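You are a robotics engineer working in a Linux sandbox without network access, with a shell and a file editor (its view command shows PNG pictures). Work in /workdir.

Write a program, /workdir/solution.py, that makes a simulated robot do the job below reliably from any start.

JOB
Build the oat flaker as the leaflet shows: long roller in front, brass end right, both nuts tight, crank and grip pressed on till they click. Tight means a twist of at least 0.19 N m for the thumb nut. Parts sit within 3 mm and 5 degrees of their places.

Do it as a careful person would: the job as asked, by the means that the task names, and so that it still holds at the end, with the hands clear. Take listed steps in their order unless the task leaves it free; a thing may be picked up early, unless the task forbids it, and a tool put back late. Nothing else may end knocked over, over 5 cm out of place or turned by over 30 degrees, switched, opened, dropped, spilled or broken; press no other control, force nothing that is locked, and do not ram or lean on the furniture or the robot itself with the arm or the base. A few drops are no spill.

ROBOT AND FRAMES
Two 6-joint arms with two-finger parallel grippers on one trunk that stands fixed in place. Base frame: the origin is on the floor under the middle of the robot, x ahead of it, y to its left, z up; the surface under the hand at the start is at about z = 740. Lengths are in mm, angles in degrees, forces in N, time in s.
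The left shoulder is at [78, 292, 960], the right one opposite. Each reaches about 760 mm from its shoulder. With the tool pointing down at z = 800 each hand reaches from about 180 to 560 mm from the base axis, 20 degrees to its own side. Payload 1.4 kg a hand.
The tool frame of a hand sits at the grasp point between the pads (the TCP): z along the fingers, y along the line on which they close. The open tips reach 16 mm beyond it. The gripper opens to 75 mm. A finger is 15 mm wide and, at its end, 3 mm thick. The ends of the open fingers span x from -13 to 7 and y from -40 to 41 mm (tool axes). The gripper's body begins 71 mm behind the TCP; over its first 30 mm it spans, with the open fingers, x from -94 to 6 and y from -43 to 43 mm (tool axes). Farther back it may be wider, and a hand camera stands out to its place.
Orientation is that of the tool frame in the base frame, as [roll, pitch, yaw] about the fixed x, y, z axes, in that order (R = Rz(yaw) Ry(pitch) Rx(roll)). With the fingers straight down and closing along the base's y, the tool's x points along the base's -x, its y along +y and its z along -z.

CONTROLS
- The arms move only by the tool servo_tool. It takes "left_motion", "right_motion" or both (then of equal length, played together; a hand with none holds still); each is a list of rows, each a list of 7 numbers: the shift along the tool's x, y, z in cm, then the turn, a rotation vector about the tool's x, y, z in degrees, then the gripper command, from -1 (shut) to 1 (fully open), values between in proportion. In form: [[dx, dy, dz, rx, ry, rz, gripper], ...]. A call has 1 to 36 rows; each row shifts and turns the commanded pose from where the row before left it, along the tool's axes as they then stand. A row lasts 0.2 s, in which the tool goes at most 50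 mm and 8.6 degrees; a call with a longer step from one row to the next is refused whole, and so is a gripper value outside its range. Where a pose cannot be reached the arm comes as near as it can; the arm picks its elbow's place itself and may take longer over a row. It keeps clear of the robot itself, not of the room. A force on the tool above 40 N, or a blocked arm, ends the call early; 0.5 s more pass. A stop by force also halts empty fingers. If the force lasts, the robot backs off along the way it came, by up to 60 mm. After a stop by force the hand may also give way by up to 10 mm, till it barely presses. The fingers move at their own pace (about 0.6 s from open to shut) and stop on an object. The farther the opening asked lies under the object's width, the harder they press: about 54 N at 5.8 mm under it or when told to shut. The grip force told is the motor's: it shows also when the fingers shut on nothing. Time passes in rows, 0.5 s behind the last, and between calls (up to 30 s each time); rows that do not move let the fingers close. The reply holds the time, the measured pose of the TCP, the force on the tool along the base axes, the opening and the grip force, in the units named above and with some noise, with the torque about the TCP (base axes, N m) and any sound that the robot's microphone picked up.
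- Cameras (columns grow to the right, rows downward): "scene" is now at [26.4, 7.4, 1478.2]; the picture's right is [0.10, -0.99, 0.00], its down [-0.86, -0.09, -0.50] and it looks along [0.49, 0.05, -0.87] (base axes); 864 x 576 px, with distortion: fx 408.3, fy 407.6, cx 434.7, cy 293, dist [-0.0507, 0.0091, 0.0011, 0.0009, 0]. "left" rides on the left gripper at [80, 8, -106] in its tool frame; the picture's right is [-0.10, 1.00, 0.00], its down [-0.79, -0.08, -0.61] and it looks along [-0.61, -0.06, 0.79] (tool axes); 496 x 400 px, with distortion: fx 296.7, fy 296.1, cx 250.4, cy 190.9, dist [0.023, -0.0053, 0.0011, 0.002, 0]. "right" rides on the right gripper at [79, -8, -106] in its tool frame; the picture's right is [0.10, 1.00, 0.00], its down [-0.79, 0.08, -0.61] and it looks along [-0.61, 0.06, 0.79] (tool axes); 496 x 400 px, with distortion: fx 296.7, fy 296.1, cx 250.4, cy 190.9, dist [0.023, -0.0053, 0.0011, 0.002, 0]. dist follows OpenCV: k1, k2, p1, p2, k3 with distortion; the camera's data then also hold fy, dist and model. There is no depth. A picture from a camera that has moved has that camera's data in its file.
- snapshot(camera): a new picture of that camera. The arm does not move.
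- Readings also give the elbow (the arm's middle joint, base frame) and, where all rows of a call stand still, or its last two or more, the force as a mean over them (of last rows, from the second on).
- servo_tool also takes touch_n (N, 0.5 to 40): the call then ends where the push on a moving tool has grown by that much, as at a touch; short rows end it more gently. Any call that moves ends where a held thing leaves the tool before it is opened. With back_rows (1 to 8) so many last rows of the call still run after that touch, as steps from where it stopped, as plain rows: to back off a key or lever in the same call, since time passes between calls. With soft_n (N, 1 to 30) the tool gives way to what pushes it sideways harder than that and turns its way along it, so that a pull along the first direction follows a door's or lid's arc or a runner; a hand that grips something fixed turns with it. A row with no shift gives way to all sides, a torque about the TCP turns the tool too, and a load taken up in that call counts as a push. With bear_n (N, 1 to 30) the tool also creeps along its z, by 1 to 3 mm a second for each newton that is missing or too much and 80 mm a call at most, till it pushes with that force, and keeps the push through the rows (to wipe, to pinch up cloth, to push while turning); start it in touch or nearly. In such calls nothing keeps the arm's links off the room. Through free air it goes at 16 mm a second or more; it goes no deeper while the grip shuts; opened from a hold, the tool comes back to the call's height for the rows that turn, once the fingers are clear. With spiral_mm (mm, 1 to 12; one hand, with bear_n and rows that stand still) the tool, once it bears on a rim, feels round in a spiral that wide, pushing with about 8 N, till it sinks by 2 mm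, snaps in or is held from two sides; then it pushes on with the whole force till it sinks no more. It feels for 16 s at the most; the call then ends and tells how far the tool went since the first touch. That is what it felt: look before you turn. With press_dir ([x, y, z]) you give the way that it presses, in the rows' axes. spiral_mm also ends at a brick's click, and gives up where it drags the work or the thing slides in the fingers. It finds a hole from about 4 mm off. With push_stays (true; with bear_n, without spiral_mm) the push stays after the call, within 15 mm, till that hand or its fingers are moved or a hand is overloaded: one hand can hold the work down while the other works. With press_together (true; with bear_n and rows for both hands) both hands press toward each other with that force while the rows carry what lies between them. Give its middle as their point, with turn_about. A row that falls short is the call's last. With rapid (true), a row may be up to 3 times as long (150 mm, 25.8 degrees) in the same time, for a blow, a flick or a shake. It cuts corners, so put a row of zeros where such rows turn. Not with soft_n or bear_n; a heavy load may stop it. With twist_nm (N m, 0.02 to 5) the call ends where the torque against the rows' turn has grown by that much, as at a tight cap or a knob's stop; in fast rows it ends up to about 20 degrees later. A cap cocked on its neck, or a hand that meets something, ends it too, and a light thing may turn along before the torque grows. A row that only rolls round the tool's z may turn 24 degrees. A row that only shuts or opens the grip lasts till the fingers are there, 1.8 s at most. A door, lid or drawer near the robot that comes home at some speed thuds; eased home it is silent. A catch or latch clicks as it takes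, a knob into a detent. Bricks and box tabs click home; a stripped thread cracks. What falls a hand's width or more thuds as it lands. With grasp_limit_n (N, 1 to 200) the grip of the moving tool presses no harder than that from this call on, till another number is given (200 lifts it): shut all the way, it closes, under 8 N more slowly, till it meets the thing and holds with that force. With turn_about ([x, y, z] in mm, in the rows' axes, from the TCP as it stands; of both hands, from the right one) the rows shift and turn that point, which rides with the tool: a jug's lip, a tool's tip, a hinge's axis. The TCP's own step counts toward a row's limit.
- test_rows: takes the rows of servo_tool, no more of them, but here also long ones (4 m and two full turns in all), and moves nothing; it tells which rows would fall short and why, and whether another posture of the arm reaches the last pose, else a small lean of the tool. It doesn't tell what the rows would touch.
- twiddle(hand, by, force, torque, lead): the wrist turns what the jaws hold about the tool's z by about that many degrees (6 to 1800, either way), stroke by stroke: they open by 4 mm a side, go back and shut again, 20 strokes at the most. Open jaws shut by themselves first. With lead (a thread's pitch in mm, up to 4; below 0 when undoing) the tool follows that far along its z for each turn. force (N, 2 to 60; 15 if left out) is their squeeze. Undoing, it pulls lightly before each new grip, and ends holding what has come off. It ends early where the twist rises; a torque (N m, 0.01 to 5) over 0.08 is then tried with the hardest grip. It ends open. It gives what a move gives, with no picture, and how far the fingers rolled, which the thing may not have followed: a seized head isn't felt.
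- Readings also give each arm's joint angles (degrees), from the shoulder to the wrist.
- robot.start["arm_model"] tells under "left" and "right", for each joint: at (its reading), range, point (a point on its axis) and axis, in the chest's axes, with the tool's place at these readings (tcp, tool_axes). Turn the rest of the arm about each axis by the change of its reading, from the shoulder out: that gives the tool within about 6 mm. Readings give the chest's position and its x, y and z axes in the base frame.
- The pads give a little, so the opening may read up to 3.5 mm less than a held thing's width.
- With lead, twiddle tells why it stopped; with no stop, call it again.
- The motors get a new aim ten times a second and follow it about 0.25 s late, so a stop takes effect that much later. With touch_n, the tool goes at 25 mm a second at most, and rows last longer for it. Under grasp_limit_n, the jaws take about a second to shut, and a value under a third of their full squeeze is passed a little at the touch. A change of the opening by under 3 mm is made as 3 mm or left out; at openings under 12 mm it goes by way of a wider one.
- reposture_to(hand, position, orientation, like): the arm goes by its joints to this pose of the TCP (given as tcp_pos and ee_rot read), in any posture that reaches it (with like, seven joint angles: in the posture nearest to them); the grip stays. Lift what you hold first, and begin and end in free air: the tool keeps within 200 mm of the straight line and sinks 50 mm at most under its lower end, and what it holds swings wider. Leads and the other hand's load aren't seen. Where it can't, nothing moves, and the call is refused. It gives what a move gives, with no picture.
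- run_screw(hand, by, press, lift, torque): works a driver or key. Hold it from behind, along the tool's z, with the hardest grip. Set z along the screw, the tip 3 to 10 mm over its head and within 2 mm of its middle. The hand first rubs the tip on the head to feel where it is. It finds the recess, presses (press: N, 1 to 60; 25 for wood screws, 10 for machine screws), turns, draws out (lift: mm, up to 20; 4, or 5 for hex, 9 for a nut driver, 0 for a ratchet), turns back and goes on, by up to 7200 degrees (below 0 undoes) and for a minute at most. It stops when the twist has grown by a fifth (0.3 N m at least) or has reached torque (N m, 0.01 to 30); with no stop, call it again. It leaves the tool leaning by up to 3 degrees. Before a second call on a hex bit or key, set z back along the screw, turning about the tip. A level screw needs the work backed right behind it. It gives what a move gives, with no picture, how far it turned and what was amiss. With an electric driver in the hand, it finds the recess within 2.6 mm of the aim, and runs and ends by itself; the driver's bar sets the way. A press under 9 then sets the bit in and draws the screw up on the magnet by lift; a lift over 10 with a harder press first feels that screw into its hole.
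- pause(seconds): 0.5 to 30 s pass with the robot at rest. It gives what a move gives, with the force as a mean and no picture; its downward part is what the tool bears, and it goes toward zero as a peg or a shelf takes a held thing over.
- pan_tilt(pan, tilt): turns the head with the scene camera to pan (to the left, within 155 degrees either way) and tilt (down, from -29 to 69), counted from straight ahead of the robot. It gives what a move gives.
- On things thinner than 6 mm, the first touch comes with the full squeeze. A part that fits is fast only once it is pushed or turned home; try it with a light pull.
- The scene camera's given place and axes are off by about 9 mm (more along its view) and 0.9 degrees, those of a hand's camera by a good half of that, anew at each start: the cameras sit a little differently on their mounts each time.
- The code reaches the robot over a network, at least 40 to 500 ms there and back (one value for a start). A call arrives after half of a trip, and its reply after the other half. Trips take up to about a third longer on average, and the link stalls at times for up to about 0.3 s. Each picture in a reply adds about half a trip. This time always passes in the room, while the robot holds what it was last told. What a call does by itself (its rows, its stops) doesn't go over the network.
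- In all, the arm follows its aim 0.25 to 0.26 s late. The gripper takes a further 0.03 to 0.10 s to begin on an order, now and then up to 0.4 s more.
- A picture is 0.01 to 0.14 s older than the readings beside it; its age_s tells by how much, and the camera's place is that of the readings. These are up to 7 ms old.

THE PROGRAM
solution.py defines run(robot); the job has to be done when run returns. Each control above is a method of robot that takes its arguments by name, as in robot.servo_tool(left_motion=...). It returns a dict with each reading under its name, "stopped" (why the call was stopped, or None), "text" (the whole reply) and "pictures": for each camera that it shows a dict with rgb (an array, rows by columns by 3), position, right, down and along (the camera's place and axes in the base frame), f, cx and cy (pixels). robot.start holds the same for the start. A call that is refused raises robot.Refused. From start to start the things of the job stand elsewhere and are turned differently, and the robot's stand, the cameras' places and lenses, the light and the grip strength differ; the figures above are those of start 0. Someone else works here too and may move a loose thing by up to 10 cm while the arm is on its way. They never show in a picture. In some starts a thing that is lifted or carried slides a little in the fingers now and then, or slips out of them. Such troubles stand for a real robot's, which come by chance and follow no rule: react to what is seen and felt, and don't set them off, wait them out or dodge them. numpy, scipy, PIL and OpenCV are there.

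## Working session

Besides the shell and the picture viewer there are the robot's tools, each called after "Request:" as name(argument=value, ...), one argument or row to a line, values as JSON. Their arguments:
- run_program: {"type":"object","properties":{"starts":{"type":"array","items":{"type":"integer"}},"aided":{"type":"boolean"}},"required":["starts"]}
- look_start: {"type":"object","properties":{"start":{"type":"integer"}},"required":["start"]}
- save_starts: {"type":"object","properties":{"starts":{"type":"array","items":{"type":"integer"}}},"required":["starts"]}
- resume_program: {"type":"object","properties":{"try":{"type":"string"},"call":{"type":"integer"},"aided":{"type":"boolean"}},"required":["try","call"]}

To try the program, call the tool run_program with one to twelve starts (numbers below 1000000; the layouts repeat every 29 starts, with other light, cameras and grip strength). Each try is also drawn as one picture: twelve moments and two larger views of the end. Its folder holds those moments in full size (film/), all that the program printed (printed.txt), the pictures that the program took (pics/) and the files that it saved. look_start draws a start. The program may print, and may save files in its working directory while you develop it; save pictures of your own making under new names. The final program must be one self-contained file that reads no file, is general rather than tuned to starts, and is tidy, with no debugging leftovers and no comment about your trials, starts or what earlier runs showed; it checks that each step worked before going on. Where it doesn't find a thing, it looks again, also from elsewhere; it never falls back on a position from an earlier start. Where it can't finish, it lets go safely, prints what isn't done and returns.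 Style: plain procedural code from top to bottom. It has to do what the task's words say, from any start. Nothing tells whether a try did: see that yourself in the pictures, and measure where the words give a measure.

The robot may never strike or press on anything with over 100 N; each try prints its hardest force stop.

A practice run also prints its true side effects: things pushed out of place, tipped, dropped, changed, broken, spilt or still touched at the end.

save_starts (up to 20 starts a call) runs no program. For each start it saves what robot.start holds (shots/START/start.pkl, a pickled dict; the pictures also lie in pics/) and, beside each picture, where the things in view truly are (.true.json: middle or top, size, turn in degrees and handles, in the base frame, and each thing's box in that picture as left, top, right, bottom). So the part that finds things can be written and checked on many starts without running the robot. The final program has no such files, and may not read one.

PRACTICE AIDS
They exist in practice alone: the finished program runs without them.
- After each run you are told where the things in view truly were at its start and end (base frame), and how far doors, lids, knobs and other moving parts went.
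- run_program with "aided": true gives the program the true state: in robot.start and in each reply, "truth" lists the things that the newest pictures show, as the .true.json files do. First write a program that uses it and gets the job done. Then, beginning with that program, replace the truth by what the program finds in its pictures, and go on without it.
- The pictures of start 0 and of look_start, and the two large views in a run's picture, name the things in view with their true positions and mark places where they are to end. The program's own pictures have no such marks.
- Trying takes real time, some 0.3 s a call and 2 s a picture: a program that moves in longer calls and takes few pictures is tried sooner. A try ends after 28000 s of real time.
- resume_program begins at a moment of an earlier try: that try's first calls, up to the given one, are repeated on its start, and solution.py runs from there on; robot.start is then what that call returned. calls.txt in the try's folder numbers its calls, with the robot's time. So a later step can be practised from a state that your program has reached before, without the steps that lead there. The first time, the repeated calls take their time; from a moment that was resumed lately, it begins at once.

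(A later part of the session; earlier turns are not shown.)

Request:
run_program(
  starts=[123,128,131,133,134,138,139,143,118,121,129,144],
)

```text
start 123: the program ran to its end; ended at 2632 s after 1085 calls; force stops 0; side effects: none; picture: runs/025_start123/film.png
truly, at the start (base frame, mm): flaker base middle [545.0, 57.0, 815.0], turned 119.0 degrees; flaker cheek middle [588.0, 216.0, 792.0], turned -88.0 degrees; bearing keeper middle [654.0, 329.0, 752.0], turned -178.0 degrees; bronze bearing middle [500.0, 209.0, 755.0], turned -135.0 degrees; bronze bearing middle [396.0, 5.0, 755.0], turned 6.0 degrees; flaker cheek middle [567.0, 299.0, 792.0], turned -68.0 degrees; bearing keeper middle [598.0, 494.0, 752.0], turned 171.0 degrees; bronze bearing middle [354.0, 151.0, 755.0], turned 37.0 degrees; bronze bearing middle [567.0, 394.0, 755.0], turned -72.0 degrees; long roller middle [340.0, 327.0, 768.0], turned -175.0 degrees; short roller middle [409.0, 346.0, 768.0], turned -175.0 degrees; flaker deck middle [597.0, -146.0, 744.0], turned -77.0 degrees; flaker hopper middle [790.0, -289.0, 784.0], turned -137.0 degrees; flaker hopper lid middle [497.0, -341.0, 757.0], turned 4.0 degrees; flake box middle [399.0, -186.0, 762.0], turned -175.0 degrees; thumb nut middle [400.0, 94.0, 748.0], turned 72.0 degrees
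truly, at the end (base frame, mm): flaker base middle [385.0, 35.0, 815.0], turned -94.0 degrees; flaker cheek middle [389.0, 80.0, 806.0], turned -95.0 degrees; bearing keeper middle [382.0, -10.0, 858.0], turned -94.0 degrees; bronze bearing middle [364.0, -8.0, 844.0], turned -94.0 degrees; flaker cheek middle [382.0, -10.0, 806.0], turned -94.0 degrees; bearing keeper middle [389.0, 80.0, 858.0], turned 85.0 degrees; bronze bearing middle [371.0, 82.0, 844.0], turned -95.0 degrees; long roller middle [366.0, 26.0, 841.0], turned 175.0 degrees; short roller middle [404.0, 35.0, 841.0], turned 176.0 degrees; flaker deck middle [386.0, 36.0, 875.0], turned -94.0 degrees; flaker hopper middle [386.0, 36.0, 915.0], turned -94.0 degrees; flaker hopper lid middle [386.0, 36.0, 969.0], turned 86.0 degrees; flake box middle [377.0, 35.0, 782.0], turned -94.0 degrees; thumb nut middle [382.0, -10.0, 887.0], turned 45.0 degrees; crank arm middle [358.0, -61.0, 811.0], turned 175.0 degrees; crank grip middle [354.0, -81.0, 779.0], turned -5.0 degrees
grip: the grip would not go in
done
last step done 18 calls 1085 real 4501 cpu 173 sim 2632

start 128: the program ran to its end; ended at 1197 s after 440 calls; force stops 0; side effects: none; picture: runs/025_start128/film.png
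truly, at the start (base frame, mm): flaker base middle [539.0, 134.0, 815.0], turned -85.0 degrees; flaker cheek middle [609.0, 273.0, 792.0], turned -90.0 degrees; bearing keeper middle [568.0, 427.0, 752.0], turned -117.0 degrees; bronze bearing middle [320.0, -109.0, 755.0], turned -108.0 degrees; bronze bearing middle [411.0, 203.0, 755.0], turned -59.0 degrees; flaker cheek middle [607.0, 308.0, 792.0], turned -92.0 degrees; bearing keeper middle [671.0, 491.0, 752.0], turned 16.0 degrees; bronze bearing middle [423.0, 148.0, 755.0], turned -75.0 degrees; bronze bearing middle [410.0, 37.0, 755.0], turned -176.0 degrees; long roller middle [381.0, 357.0, 768.0], turned 180.0 degrees; short roller middle [451.0, 370.0, 768.0], turned 180.0 degrees; flaker deck middle [570.0, -75.0, 744.0], turned -87.0 degrees; flaker hopper lid middle [507.0, -309.0, 757.0], turned -109.0 degrees; flake box middle [429.0, -124.0, 762.0], turned -86.0 degrees; thumb nut middle [338.0, 97.0, 748.0], turned -179.0 degrees; thumb nut middle [332.0, 7.0, 748.0], turned 92.0 degrees
truly, at the end (base frame, mm): flaker base middle [404.0, 50.0, 815.0], turned -95.0 degrees; flaker cheek middle [408.0, 95.0, 806.0], turned -95.0 degrees; bearing keeper middle [409.0, 95.0, 858.0], turned -95.0 degrees; bronze bearing middle [419.0, 4.0, 844.0], turned -96.0 degrees; bronze bearing middle [427.0, 93.0, 844.0], turned -95.0 degrees; flaker cheek middle [400.0, 6.0, 806.0], turned -95.0 degrees; bearing keeper middle [564.0, 529.0, 749.0], turned -174.0 degrees; bronze bearing middle [382.0, 7.0, 844.0], turned -96.0 degrees; bronze bearing middle [390.0, 96.0, 844.0], turned 84.0 degrees; long roller middle [385.0, 39.0, 841.0], turned 174.0 degrees; short roller middle [423.0, 50.0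, 841.0], turned 174.0 degrees; flaker deck middle [570.0, -75.0, 744.0], turned -87.0 degrees; flaker hopper middle [784.0, -189.0, 784.0], turned 151.0 degrees; flaker hopper lid middle [507.0, -309.0, 757.0], turned -109.0 degrees; flake box middle [398.0, -159.0, 762.0], turned -84.0 degrees; thumb nut middle [430.0, -245.0, 748.0], turned -167.0 degrees
base: the right hand met something
keeper: stopped in row 7 (left hand): the held thing left the tool; the commanded pose is now the measured one
keeper: no keeper can be held as needed
keeper: no keeper can be held as needed
keeper: no keeper can be held as needed
keeper: no keeper can be held as needed
keeper: no keeper can be held as needed
keeper: no keeper can be held as needed
keeper: no keeper can be held as needed
ne 2638, in run
    while left and attempt(robot, left[0][0], do_step, *left[0][1:]):
                   ~~~~~~~^^^^^^^^^^^^^^^^^^^^^^^^^^^^^^^^^^^^^^^^^^
  File "solution.py", line 2617, in attempt
    step(robot, *details)
    ~~~~^^^^^^^^^^^^^^^^^
  File "solution.py", line 2631, in do_step
    step(robot, *details)
    ~~~~^^^^^^^^^^^^^^^^^
  File "solution.py", line 2746, in g
    raise RuntimeError("too many mishaps: %s" % e)
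RuntimeError: too many mishaps: no keeper can be held as needed

last step done 9 calls 440 real 1688 cpu 122 sim 1178

start 131: the program ran to its end; ended at 2581 s after 1054 calls; force stops 0; side effects: none; picture: runs/025_start131/film.png
truly, at the start (base frame, mm): flaker base middle [559.0, 139.0, 815.0], turned -87.0 degrees; flaker cheek middle [528.0, 290.0, 792.0], turned -58.0 degrees; bearing keeper middle [624.0, 428.0, 752.0], turned -79.0 degrees; bronze bearing middle [686.0, 276.0, 755.0], turned -94.0 degrees; bronze bearing middle [370.0, 255.0, 755.0], turned -26.0 degrees; flaker cheek middle [665.0, 372.0, 792.0], turned -91.0 degrees; bearing keeper middle [672.0, 507.0, 752.0], turned 90.0 degrees; bronze bearing middle [396.0, -36.0, 755.0], turned 140.0 degrees; bronze bearing middle [441.0, 193.0, 755.0], turned 47.0 degrees; long roller middle [420.0, 443.0, 768.0], turned -174.0 degrees; short roller middle [489.0, 463.0, 768.0], turned -174.0 degrees; flaker deck middle [646.0, -34.0, 744.0], turned -92.0 degrees; flaker hopper middle [626.0, -193.0, 784.0], turned 4.0 degrees; flaker hopper lid middle [503.0, -319.0, 757.0], turned -146.0 degrees; flake box middle [496.0, -66.0, 762.0], turned -93.0 degrees; thumb nut middle [385.0, 101.0, 748.0], turned -96.0 degrees
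truly, at the end (base frame, mm): flaker base middle [393.0, 102.0, 815.0], turned -90.0 degrees; flaker cheek middle [394.0, 147.0, 806.0], turned -91.0 degrees; bearing keeper middle [394.0, 147.0, 858.0], turned -91.0 degrees; bronze bearing middle [376.0, 148.0, 844.0], turned -91.0 degrees; flaker cheek middle [393.0, 57.0, 806.0], turned -91.0 degrees; bearing keeper middle [393.0, 57.0, 858.0], turned 89.0 degrees; bronze bearing middle [374.0, 57.0, 844.0], turned 90.0 degrees; long roller middle [375.0, 91.0, 841.0], turned -1.0 degrees; short roller middle [412.0, 103.0, 841.0], turned -1.0 degrees; flaker deck middle [394.0, 103.0, 875.0], turned -90.0 degrees; flaker hopper middle [394.0, 102.0, 915.0], turned 90.0 degrees; flaker hopper lid middle [393.0, 102.0, 969.0], turned -90.0 degrees; flake box middle [385.0, 101.0, 782.0], turned -91.0 degrees; thumb nut middle [393.0, 57.0, 887.0], turned -102.0 degrees; crank arm middle [375.0, 4.0, 811.0], turned 0.0 degrees; crank grip middle [376.0, -16.0, 779.0], turned 179.0 degrees
base: stopped in row 4 (left hand): the held thing left the tool; the commanded pose is now the measured one
done
last step done 18 calls 1054 real 4374 cpu 183 sim 2581

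start 133: the program ran to its end; ended at 1266 s after 566 calls; force stops 9, the hardest at 42 N; side effects: flk base is still touched; picture: runs/025_start133/film.png
truly, at the start (base frame, mm): flaker base middle [613.0, 113.0, 815.0], turned 12.0 degrees; flaker cheek middle [692.0, 258.0, 792.0], turned -86.0 degrees; bearing keeper middle [758.0, 366.0, 752.0], turned 94.0 degrees; bronze bearing middle [437.0, 52.0, 755.0], turned -58.0 degrees; bronze bearing middle [373.0, 218.0, 755.0], turned 160.0 degrees; flaker cheek middle [559.0, 250.0, 792.0], turned -104.0 degrees; bearing keeper middle [742.0, 492.0, 752.0], turned -25.0 degrees; bronze bearing middle [385.0, -96.0, 755.0], turned 79.0 degrees; bronze bearing middle [475.0, 188.0, 755.0], turned -87.0 degrees; long roller middle [420.0, 390.0, 768.0], turned 176.0 degrees; short roller middle [491.0, 398.0, 768.0], turned 176.0 degrees; flaker deck middle [631.0, -125.0, 744.0], turned -93.0 degrees; flaker hopper lid middle [542.0, -382.0, 757.0], turned -43.0 degrees; flake box middle [495.0, -163.0, 762.0], turned -96.0 degrees; thumb nut middle [446.0, 118.0, 748.0], turned 172.0 degrees; thumb nut middle [393.0, -40.0, 748.0], turned 76.0 degrees
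truly, at the end (base frame, mm): flaker base middle [378.0, 49.0, 815.0], turned -24.0 degrees; flaker cheek middle [692.0, 258.0, 792.0], turned -86.0 degrees; bearing keeper middle [758.0, 366.0, 752.0], turned 94.0 degrees; bronze bearing middle [436.0, 248.0, 755.0], turned -30.0 degrees; bronze bearing middle [373.0, 218.0, 755.0], turned 160.0 degrees; flaker cheek middle [559.0, 250.0, 792.0], turned -104.0 degrees; bearing keeper middle [742.0, 492.0, 752.0], turned -25.0 degrees; bronze bearing middle [385.0, -96.0, 755.0], turned 79.0 degrees; bronze bearing middle [581.0, 335.0, 755.0], turned -89.0 degrees; long roller middle [420.0, 390.0, 768.0], turned 176.0 degrees; short roller middle [491.0, 398.0, 768.0], turned 176.0 degrees; flaker deck middle [631.0, -125.0, 744.0], turned -93.0 degrees; flaker hopper middle [764.0, -306.0, 784.0], turned 145.0 degrees; flaker hopper lid middle [542.0, -382.0, 757.0], turned -43.0 degrees; flake box middle [495.0, -163.0, 762.0], turned -96.0 degrees; thumb nut middle [410.0, 536.0, 748.0], turned -129.0 degrees
base: stopped in row 5 (left hand): the force on the tool passed its limit at 42 N (the readings are from after the stop); the commanded pose is now the measured one
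base: stopped in row 4 (left hand): the force on the tool passed its limit at 40 N (the readings are from after the stop); the commanded pose is now the measured one
base: stopped in row 4 (left hand): the force on the tool passed its limit at 40 N (the readings are from after the stop); the commanded pose is now the measured one
base: stopped in row 4 (left hand): the force on the tool passed its limit at 41 N (the readings are from after the stop); the commanded pose is now the measured one
base: stopped in row 4 (left hand): the force on the tool passed its limit at 40 N (the readings are from after the stop); the commanded pose is now the measured one
base: stopped in row 4 (left hand): the force on the tool passed its limit at 40 N (the readings are from after the stop); the commanded pose is now the measured one
base: stopped in row 4 (left hand): the force on the tool passed its limit at 40 N (the readings are from after the stop); the commanded pose is now the measured one
base: stopped in row 3 (left hand): the force on the tool passed its limit at 40 N (the readings are from after the stop); the commanded pose is now the measured one
^^^^^^^^^^^^^^^^^^^^^^^^^^
  File "solution.py", line 2617, in attempt
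    step(robot, *details)
    ~~~~^^^^^^^^^^^^^^^^^
  File "solution.py", line 2631, in do_step
    step(robot, *details)
    ~~~~^^^^^^^^^^^^^^^^^
  File "solution.py", line 2746, in g
    raise RuntimeError("too many mishaps: %s" % e)
RuntimeError: too many mishaps: stopped in row 4 (left hand): the force on the tool passed its limit at 40 N (the readings are from after the stop); the commanded pose is now the measured one

last step done None calls 566 real 1673 cpu 103 sim 1266

start 134: the program ran to its end; ended at 3036 s after 1163 calls; force stops 0; side effects: none; picture: runs/025_start134/film.png
truly, at the start (base frame, mm): flaker base middle [561.0, 149.0, 815.0], turned -84.0 degrees; flaker cheek middle [582.0, 324.0, 792.0], turned -81.0 degrees; bearing keeper middle [384.0, 417.0, 752.0], turned -3.0 degrees; bronze bearing middle [389.0, -91.0, 755.0], turned -109.0 degrees; bronze bearing middle [394.0, 170.0, 755.0], turned -172.0 degrees; flaker cheek middle [639.0, 409.0, 792.0], turned -75.0 degrees; bronze bearing middle [394.0, 5.0, 755.0], turned 40.0 degrees; bronze bearing middle [416.0, 217.0, 755.0], turned 150.0 degrees; long roller middle [448.0, 461.0, 768.0], turned -179.0 degrees; short roller middle [518.0, 475.0, 768.0], turned -179.0 degrees; flaker deck middle [662.0, -63.0, 744.0], turned -98.0 degrees; flaker hopper middle [737.0, -235.0, 784.0], turned 140.0 degrees; flaker hopper lid middle [503.0, -189.0, 757.0], turned -92.0 degrees; flake box middle [499.0, -58.0, 762.0], turned -99.0 degrees; thumb nut middle [445.0, 146.0, 748.0], turned -102.0 degrees; thumb nut middle [386.0, 65.0, 748.0], turned -176.0 degrees
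truly, at the end (base frame, mm): flaker base middle [406.0, 101.0, 815.0], turned -90.0 degrees; flaker cheek middle [406.0, 147.0, 806.0], turned -90.0 degrees; bearing keeper middle [406.0, 147.0, 858.0], turned -90.0 degrees; bronze bearing middle [387.0, 147.0, 844.0], turned -90.0 degrees; flaker cheek middle [406.0, 56.0, 806.0], turned -90.0 degrees; bearing keeper middle [406.0, 56.0, 858.0], turned -90.0 degrees; bronze bearing middle [387.0, 56.0, 844.0], turned -90.0 degrees; long roller middle [388.0, 90.0, 841.0], turned 180.0 degrees; short roller middle [425.0, 103.0, 841.0], turned 0.0 degrees; flaker deck middle [406.0, 101.0, 875.0], turned -90.0 degrees; flaker hopper middle [406.0, 101.0, 915.0], turned -90.0 degrees; flaker hopper lid middle [405.0, 101.0, 969.0], turned -90.0 degrees; flake box middle [397.0, 100.0, 782.0], turned -90.0 degrees; thumb nut middle [406.0, 56.0, 887.0], turned 173.0 degrees; crank arm middle [386.0, 3.0, 811.0], turned 180.0 degrees; crank grip middle [385.0, -17.0, 779.0], turned 0.0 degrees
deck: the deck has to be taken another way
deck: the deck has to be taken another way
deck: the deck has to be taken another way
deck: the deck would not go in
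done
last step done 18 calls 1163 real 5230 cpu 210 sim 3035

start 138: the program ran to its end; ended at 2454 s after 1074 calls; force stops 0; side effects: none; picture: runs/025_start138/film.png
truly, at the start (base frame, mm): flaker base middle [569.0, 122.0, 815.0], turned -88.0 degrees; flaker cheek middle [624.0, 264.0, 792.0], turned -110.0 degrees; bearing keeper middle [585.0, 389.0, 752.0], turned -93.0 degrees; bronze bearing middle [398.0, 111.0, 755.0], turned 142.0 degrees; bronze bearing middle [340.0, -50.0, 755.0], turned -9.0 degrees; flaker cheek middle [580.0, 338.0, 792.0], turned -89.0 degrees; bearing keeper middle [545.0, 521.0, 752.0], turned -65.0 degrees; bronze bearing middle [364.0, 475.0, 755.0], turned 141.0 degrees; bronze bearing middle [455.0, -34.0, 755.0], turned -15.0 degrees; long roller middle [403.0, 340.0, 768.0], turned 173.0 degrees; short roller middle [474.0, 344.0, 768.0], turned 173.0 degrees; flaker deck middle [596.0, -89.0, 744.0], turned 11.0 degrees; flaker hopper middle [769.0, -212.0, 784.0], turned 164.0 degrees; flaker hopper lid middle [516.0, -247.0, 757.0], turned -96.0 degrees; flake box middle [383.0, -127.0, 762.0], turned 82.0 degrees; thumb nut middle [336.0, 98.0, 748.0], turned -128.0 degrees
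truly, at the end (base frame, mm): flaker base middle [387.0, 89.0, 815.0], turned -88.0 degrees; flaker cheek middle [386.0, 134.0, 806.0], turned -89.0 degrees; bearing keeper middle [386.0, 134.0, 858.0], turned -89.0 degrees; bronze bearing middle [369.0, 43.0, 844.0], turned -89.0 degrees; flaker cheek middle [388.0, 44.0, 806.0], turned -89.0 degrees; bearing keeper middle [388.0, 44.0, 858.0], turned -89.0 degrees; bronze bearing middle [368.0, 134.0, 844.0], turned 91.0 degrees; long roller middle [369.0, 77.0, 841.0], turned -179.0 degrees; short roller middle [406.0, 91.0, 841.0], turned -179.0 degrees; flaker deck middle [387.0, 89.0, 875.0], turned 91.0 degrees; flaker hopper middle [388.0, 89.0, 915.0], turned -89.0 degrees; flaker hopper lid middle [388.0, 89.0, 969.0], turned -88.0 degrees; flake box middle [378.0, 88.0, 782.0], turned -89.0 degrees; thumb nut middle [388.0, 44.0, 887.0], turned -5.0 degrees; crank arm middle [371.0, -10.0, 811.0], turned 2.0 degrees; crank grip middle [372.0, -30.0, 779.0], turned 1.0 degrees
bearing: the bearing 2 would not go in
done
last step done 18 calls 1074 real 4413 cpu 170 sim 2454

start 139: the program ran to its end; ended at 3247 s after 1258 calls; force stops 0; side effects: flk hopper on the floor; picture: runs/025_start139/film.png
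truly, at the start (base frame, mm): flaker base middle [569.0, 48.0, 815.0], turned -93.0 degrees; flaker cheek middle [560.0, 201.0, 792.0], turned -108.0 degrees; bearing keeper middle [455.0, 433.0, 752.0], turned 90.0 degrees; bronze bearing middle [337.0, -169.0, 755.0], turned -137.0 degrees; bronze bearing middle [445.0, 18.0, 755.0], turned -135.0 degrees; flaker cheek middle [555.0, 269.0, 792.0], turned -81.0 degrees; bearing keeper middle [641.0, 454.0, 752.0], turned -103.0 degrees; bronze bearing middle [457.0, 190.0, 755.0], turned -167.0 degrees; bronze bearing middle [338.0, 117.0, 755.0], turned 125.0 degrees; long roller middle [381.0, 307.0, 768.0], turned 180.0 degrees; short roller middle [451.0, 320.0, 768.0], turned 180.0 degrees; flaker deck middle [580.0, -140.0, 744.0], turned -91.0 degrees; flaker hopper middle [768.0, -167.0, 784.0], turned 115.0 degrees; flaker hopper lid middle [491.0, -351.0, 757.0], turned 98.0 degrees; flake box middle [436.0, -170.0, 762.0], turned -90.0 degrees; thumb nut middle [378.0, 50.0, 748.0], turned 44.0 degrees
truly, at the end (base frame, mm): flaker base middle [387.0, 60.0, 815.0], turned -88.0 degrees; flaker cheek middle [385.0, 106.0, 806.0], turned -88.0 degrees; bearing keeper middle [385.0, 106.0, 858.0], turned 92.0 degrees; bronze bearing middle [406.0, 16.0, 844.0], turned -88.0 degrees; bronze bearing middle [369.0, 15.0, 844.0], turned -88.0 degrees; flaker cheek middle [388.0, 15.0, 806.0], turned -88.0 degrees; bearing keeper middle [388.0, 15.0, 858.0], turned -88.0 degrees; long roller middle [368.0, 49.0, 841.0], turned -178.0 degrees; short roller middle [405.0, 61.0, 841.0], turned 2.0 degrees; flaker deck middle [387.0, 60.0, 875.0], turned -88.0 degrees; flaker hopper middle [273.0, 620.0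, 37.0], turned -60.0 degrees; flaker hopper lid middle [491.0, -351.0, 757.0], turned 98.0 degrees; flake box middle [405.0, -494.0, 762.0], turned -149.0 degrees; thumb nut middle [385.0, 105.0, 887.0], turned -66.0 degrees; thumb nut middle [388.0, 16.0, 887.0], turned -135.0 degrees; crank arm middle [369.0, -38.0, 811.0], turned -179.0 degrees
base: the bearing 4 was not where it had been seen
bearing: stopped in row 8 (right hand): the held thing left the tool; the commanded pose is now the measured one
hopper: the hopper does not sit in its place
hopper: no hopper is to be seen
hopper: the hopper was not where it had been seen
hopper: no hopper is to be seen
hopper: no hopper is to be seen
hopper: the hopper was not where it had been seen
hopper: the hopper was not where it had been seen
hopper: the hopper was not where it had been seen
n run
    while left and attempt(robot, left[0][0], do_step, *left[0][1:]):
                   ~~~~~~~^^^^^^^^^^^^^^^^^^^^^^^^^^^^^^^^^^^^^^^^^^
  File "solution.py", line 2617, in attempt
    step(robot, *details)
    ~~~~^^^^^^^^^^^^^^^^^
  File "solution.py", line 2631, in do_step
    step(robot, *details)
    ~~~~^^^^^^^^^^^^^^^^^
  File "solution.py", line 2746, in g
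    raise RuntimeError("too many mishaps: %s" % e)
RuntimeError: too many mishaps: the hopper was not where it had been seen

last step done 15 calls 1258 real 5106 cpu 398 sim 3247

start 143: the program ran to its end; ended at 2824 s after 1166 calls; force stops 0; side effects: none; picture: runs/025_start143/film.png
truly, at the start (base frame, mm): flaker base middle [459.0, 164.0, 815.0], turned -98.0 degrees; flaker cheek middle [540.0, 316.0, 792.0], turned -93.0 degrees; bearing keeper middle [612.0, 450.0, 752.0], turned -96.0 degrees; bronze bearing middle [588.0, 100.0, 755.0], turned -78.0 degrees; bronze bearing middle [435.0, 323.0, 755.0], turned -114.0 degrees; flaker cheek middle [545.0, 360.0, 792.0], turned -97.0 degrees; bearing keeper middle [471.0, 407.0, 752.0], turned -88.0 degrees; bronze bearing middle [316.0, 81.0, 755.0], turned 3.0 degrees; bronze bearing middle [368.0, 531.0, 755.0], turned -175.0 degrees; long roller middle [286.0, 377.0, 768.0], turned -178.0 degrees; short roller middle [356.0, 392.0, 768.0], turned -178.0 degrees; flaker deck middle [513.0, -45.0, 744.0], turned -81.0 degrees; flaker hopper middle [607.0, -279.0, 784.0], turned -98.0 degrees; flaker hopper lid middle [469.0, -212.0, 757.0], turned -116.0 degrees; flake box middle [375.0, -87.0, 762.0], turned 91.0 degrees; thumb nut middle [289.0, 197.0, 748.0], turned 65.0 degrees
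truly, at the end (base frame, mm): flaker base middle [395.0, 63.0, 815.0], turned -95.0 degrees; flaker cheek middle [399.0, 108.0, 806.0], turned -95.0 degrees; bearing keeper middle [391.0, 18.0, 858.0], turned -95.0 degrees; bronze bearing middle [380.0, 110.0, 844.0], turned -95.0 degrees; flaker cheek middle [391.0, 18.0, 806.0], turned -95.0 degrees; bearing keeper middle [399.0, 107.0, 858.0], turned -95.0 degrees; bronze bearing middle [373.0, 19.0, 844.0], turned 85.0 degrees; long roller middle [375.0, 53.0, 841.0], turned 175.0 degrees; short roller middle [413.0, 62.0, 841.0], turned -5.0 degrees; flaker deck middle [395.0, 63.0, 875.0], turned -95.0 degrees; flaker hopper middle [395.0, 63.0, 915.0], turned -96.0 degrees; flaker hopper lid middle [396.0, 64.0, 969.0], turned -96.0 degrees; flake box middle [386.0, 63.0, 782.0], turned -95.0 degrees; thumb nut middle [391.0, 18.0, 887.0], turned 34.0 degrees; crank arm middle [368.0, -33.0, 811.0], turned 165.0 degrees; crank grip middle [366.0, -54.0, 779.0], turned -5.0 degrees
bearing: stopped in row 5 (left hand): the held thing left the tool; the commanded pose is now the measured one
bearing: the bearing 4 was not where it had been seen
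nut: stopped in row 26 (left hand): the held thing left the tool; the commanded pose is now the measured one
grip: the grip would not go in
done
last step done 18 calls 1166 real 4986 cpu 199 sim 2824

start 118: the program ran to its end; ended at 2222 s after 975 calls; force stops 0; side effects: none; picture: runs/025_start118/film.png
truly, at the start (base frame, mm): flaker base middle [560.0, 26.0, 815.0], turned -101.0 degrees; flaker cheek middle [533.0, 169.0, 792.0], turned -89.0 degrees; bearing keeper middle [617.0, 292.0, 752.0], turned 92.0 degrees; bronze bearing middle [350.0, 118.0, 755.0], turned -26.0 degrees; bronze bearing middle [558.0, 336.0, 755.0], turned 126.0 degrees; flaker cheek middle [594.0, 208.0, 792.0], turned -89.0 degrees; bearing keeper middle [525.0, 414.0, 752.0], turned 55.0 degrees; bronze bearing middle [423.0, 131.0, 755.0], turned 121.0 degrees; bronze bearing middle [307.0, 269.0, 755.0], turned 12.0 degrees; long roller middle [379.0, 269.0, 768.0], turned 174.0 degrees; short roller middle [450.0, 275.0, 768.0], turned 174.0 degrees; flaker deck middle [583.0, -181.0, 744.0], turned -82.0 degrees; flaker hopper middle [743.0, -358.0, 784.0], turned -85.0 degrees; flaker hopper lid middle [461.0, -474.0, 757.0], turned 98.0 degrees; flake box middle [439.0, -191.0, 762.0], turned 85.0 degrees; thumb nut middle [350.0, 36.0, 748.0], turned 61.0 degrees
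truly, at the end (base frame, mm): flaker base middle [403.0, -28.0, 815.0], turned -96.0 degrees; flaker cheek middle [407.0, 17.0, 806.0], turned -96.0 degrees; bearing keeper middle [407.0, 17.0, 858.0], turned 84.0 degrees; bronze bearing middle [426.0, 15.0, 844.0], turned -96.0 degrees; bronze bearing middle [389.0, 19.0, 844.0], turned 84.0 degrees; flaker cheek middle [398.0, -72.0, 806.0], turned -96.0 degrees; bearing keeper middle [398.0, -73.0, 858.0], turned 84.0 degrees; bronze bearing middle [417.0, -74.0, 844.0], turned 84.0 degrees; long roller middle [383.0, -37.0, 841.0], turned 174.0 degrees; short roller middle [421.0, -28.0, 841.0], turned -6.0 degrees; flaker deck middle [403.0, -28.0, 875.0], turned -96.0 degrees; flaker hopper middle [402.0, -28.0, 915.0], turned -96.0 degrees; flaker hopper lid middle [402.0, -28.0, 969.0], turned 84.0 degrees; flake box middle [394.0, -26.0, 782.0], turned -96.0 degrees; thumb nut middle [407.0, 17.0, 887.0], turned -119.0 degrees; thumb nut middle [398.0, -73.0, 887.0], turned 63.0 degrees
done
last step done 18 calls 975 real 3813 cpu 165 sim 2222

start 121: the program ran to its end; ended at 2524 s after 1065 calls; force stops 0; side effects: none; picture: runs/025_start121/film.png
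truly, at the start (base frame, mm): flaker base middle [445.0, 99.0, 815.0], turned 102.0 degrees; flaker cheek middle [567.0, 275.0, 792.0], turned -81.0 degrees; bearing keeper middle [526.0, 411.0, 752.0], turned -89.0 degrees; bronze bearing middle [299.0, -43.0, 755.0], turned 22.0 degrees; bronze bearing middle [269.0, 67.0, 755.0], turned 178.0 degrees; flaker cheek middle [498.0, 348.0, 792.0], turned -89.0 degrees; bearing keeper middle [641.0, 503.0, 752.0], turned 39.0 degrees; bronze bearing middle [460.0, 267.0, 755.0], turned -2.0 degrees; bronze bearing middle [262.0, 112.0, 755.0], turned 4.0 degrees; long roller middle [324.0, 334.0, 768.0], turned -172.0 degrees; short roller middle [392.0, 356.0, 768.0], turned -172.0 degrees; flaker deck middle [566.0, -91.0, 744.0], turned -97.0 degrees; flaker hopper middle [574.0, -331.0, 784.0], turned 49.0 degrees; flaker hopper lid middle [410.0, -361.0, 757.0], turned -109.0 degrees; flake box middle [385.0, -151.0, 762.0], turned -105.0 degrees; thumb nut middle [313.0, 125.0, 748.0], turned -65.0 degrees
truly, at the end (base frame, mm): flaker base middle [397.0, 40.0, 815.0], turned -96.0 degrees; flaker cheek middle [402.0, 85.0, 806.0], turned -96.0 degrees; bearing keeper middle [402.0, 85.0, 858.0], turned -96.0 degrees; bronze bearing middle [373.0, -3.0, 844.0], turned -96.0 degrees; flaker cheek middle [392.0, -5.0, 806.0], turned -96.0 degrees; bearing keeper middle [392.0, -5.0, 858.0], turned 84.0 degrees; bronze bearing middle [384.0, 87.0, 844.0], turned 84.0 degrees; long roller middle [377.0, 31.0, 841.0], turned 174.0 degrees; short roller middle [416.0, 38.0, 841.0], turned 174.0 degrees; flaker deck middle [396.0, 39.0, 875.0], turned -96.0 degrees; flaker hopper middle [396.0, 39.0, 915.0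], turned 84.0 degrees; flaker hopper lid middle [396.0, 38.0, 969.0], turned -96.0 degrees; flake box middle [388.0, 40.0, 782.0], turned -96.0 degrees; thumb nut middle [392.0, -5.0, 887.0], turned 91.0 degrees; crank arm middle [367.0, -56.0, 811.0], turned 173.0 degrees; crank grip middle [364.0, -76.0, 779.0], turned 174.0 degrees
bearing: the bearing 3 was not where it had been seen
crank: the crank is not to be seen on its shaft
done
last step done 18 calls 1065 real 4272 cpu 179 sim 2524

start 129: the program ran to its end; ended at 2358 s after 920 calls; force stops 0; side effects: none; picture: runs/025_start129/film.png
truly, at the start (base frame, mm): flaker base middle [563.0, -9.0, 815.0], turned -80.0 degrees; flaker cheek middle [611.0, 167.0, 792.0], turned -102.0 degrees; bearing keeper middle [581.0, 295.0, 752.0], turned -78.0 degrees; bronze bearing middle [373.0, -102.0, 755.0], turned -73.0 degrees; bronze bearing middle [431.0, 9.0, 755.0], turned -107.0 degrees; flaker cheek middle [663.0, 224.0, 792.0], turned -77.0 degrees; bearing keeper middle [766.0, 393.0, 752.0], turned -74.0 degrees; bronze bearing middle [477.0, 143.0, 755.0], turned 94.0 degrees; bronze bearing middle [512.0, 391.0, 755.0], turned 12.0 degrees; long roller middle [412.0, 269.0, 768.0], turned 175.0 degrees; short roller middle [483.0, 276.0, 768.0], turned 175.0 degrees; flaker deck middle [638.0, -215.0, 744.0], turned 12.0 degrees; flaker hopper middle [687.0, -418.0, 784.0], turned 26.0 degrees; flaker hopper lid middle [513.0, -364.0, 757.0], turned 138.0 degrees; flake box middle [480.0, -239.0, 762.0], turned -93.0 degrees; thumb nut middle [386.0, -2.0, 748.0], turned -83.0 degrees
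truly, at the end (base frame, mm): flaker base middle [412.0, 46.0, 815.0], turned -92.0 degrees; flaker cheek middle [414.0, 91.0, 806.0], turned -93.0 degrees; bearing keeper middle [414.0, 91.0, 858.0], turned -93.0 degrees; bronze bearing middle [433.0, 90.0, 844.0], turned -93.0 degrees; flaker cheek middle [410.0, 1.0, 806.0], turned -93.0 degrees; bearing keeper middle [410.0, 1.0, 858.0], turned -92.0 degrees; bronze bearing middle [392.0, 1.0, 844.0], turned 88.0 degrees; bronze bearing middle [396.0, 92.0, 844.0], turned -93.0 degrees; long roller middle [393.0, 36.0, 841.0], turned 177.0 degrees; short roller middle [431.0, 46.0, 841.0], turned -2.0 degrees; flaker deck middle [413.0, 46.0, 875.0], turned 88.0 degrees; flaker hopper middle [413.0, 46.0, 915.0], turned 88.0 degrees; flaker hopper lid middle [412.0, 46.0, 969.0], turned -92.0 degrees; flake box middle [403.0, 45.0, 782.0], turned -92.0 degrees; thumb nut middle [410.0, 1.0, 887.0], turned -98.0 degrees; thumb nut middle [414.0, 91.0, 887.0], turned -33.0 degrees
done
last step done 18 calls 920 real 4006 cpu 151 sim 2358

start 144: the program ran to its end; ended at 2405 s after 1037 calls; force stops 0; side effects: none; picture: runs/025_start144/film.png
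truly, at the start (base frame, mm): flaker base middle [525.0, 150.0, 815.0], turned -90.0 degrees; flaker cheek middle [599.0, 326.0, 792.0], turned -100.0 degrees; bearing keeper middle [622.0, 453.0, 752.0], turned -83.0 degrees; bronze bearing middle [644.0, 245.0, 755.0], turned -140.0 degrees; bronze bearing middle [498.0, 537.0, 755.0], turned -7.0 degrees; flaker cheek middle [614.0, 378.0, 792.0], turned -95.0 degrees; bearing keeper middle [782.0, 445.0, 752.0], turned 66.0 degrees; bronze bearing middle [329.0, 355.0, 755.0], turned 14.0 degrees; bronze bearing middle [351.0, 222.0, 755.0], turned 15.0 degrees; long roller middle [400.0, 387.0, 768.0], turned 170.0 degrees; short roller middle [471.0, 388.0, 768.0], turned 170.0 degrees; flaker deck middle [539.0, -71.0, 744.0], turned -158.0 degrees; flaker hopper lid middle [476.0, -232.0, 757.0], turned 86.0 degrees; flake box middle [378.0, -100.0, 762.0], turned 103.0 degrees; thumb nut middle [378.0, 175.0, 748.0], turned 163.0 degrees; thumb nut middle [365.0, 19.0, 748.0], turned -107.0 degrees
truly, at the end (base frame, mm): flaker base middle [411.0, 77.0, 815.0], turned -91.0 degrees; flaker cheek middle [413.0, 122.0, 806.0], turned -92.0 degrees; bearing keeper middle [413.0, 121.0, 858.0], turned -91.0 degrees; bronze bearing middle [392.0, 32.0, 844.0], turned -91.0 degrees; flaker cheek middle [410.0, 32.0, 806.0], turned -92.0 degrees; bearing keeper middle [410.0, 32.0, 858.0], turned -91.0 degrees; bronze bearing middle [394.0, 123.0, 844.0], turned 89.0 degrees; long roller middle [393.0, 66.0, 841.0], turned 178.0 degrees; short roller middle [430.0, 76.0, 841.0], turned -2.0 degrees; flaker deck middle [412.0, 77.0, 875.0], turned -92.0 degrees; flaker hopper middle [411.0, 77.0, 915.0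], turned -91.0 degrees; flaker hopper lid middle [412.0, 77.0, 969.0], turned 89.0 degrees; flake box middle [403.0, 76.0, 782.0], turned -91.0 degrees; thumb nut middle [410.0, 32.0, 887.0], turned -117.0 degrees; crank arm middle [392.0, -21.0, 811.0], turned -1.0 degrees; crank grip middle [393.0, -41.0, 779.0], turned 179.0 degrees
bearing: the bearing 4 does not sit in its place
done
last step done 18 calls 1037 real 4376 cpu 182 sim 2405
```

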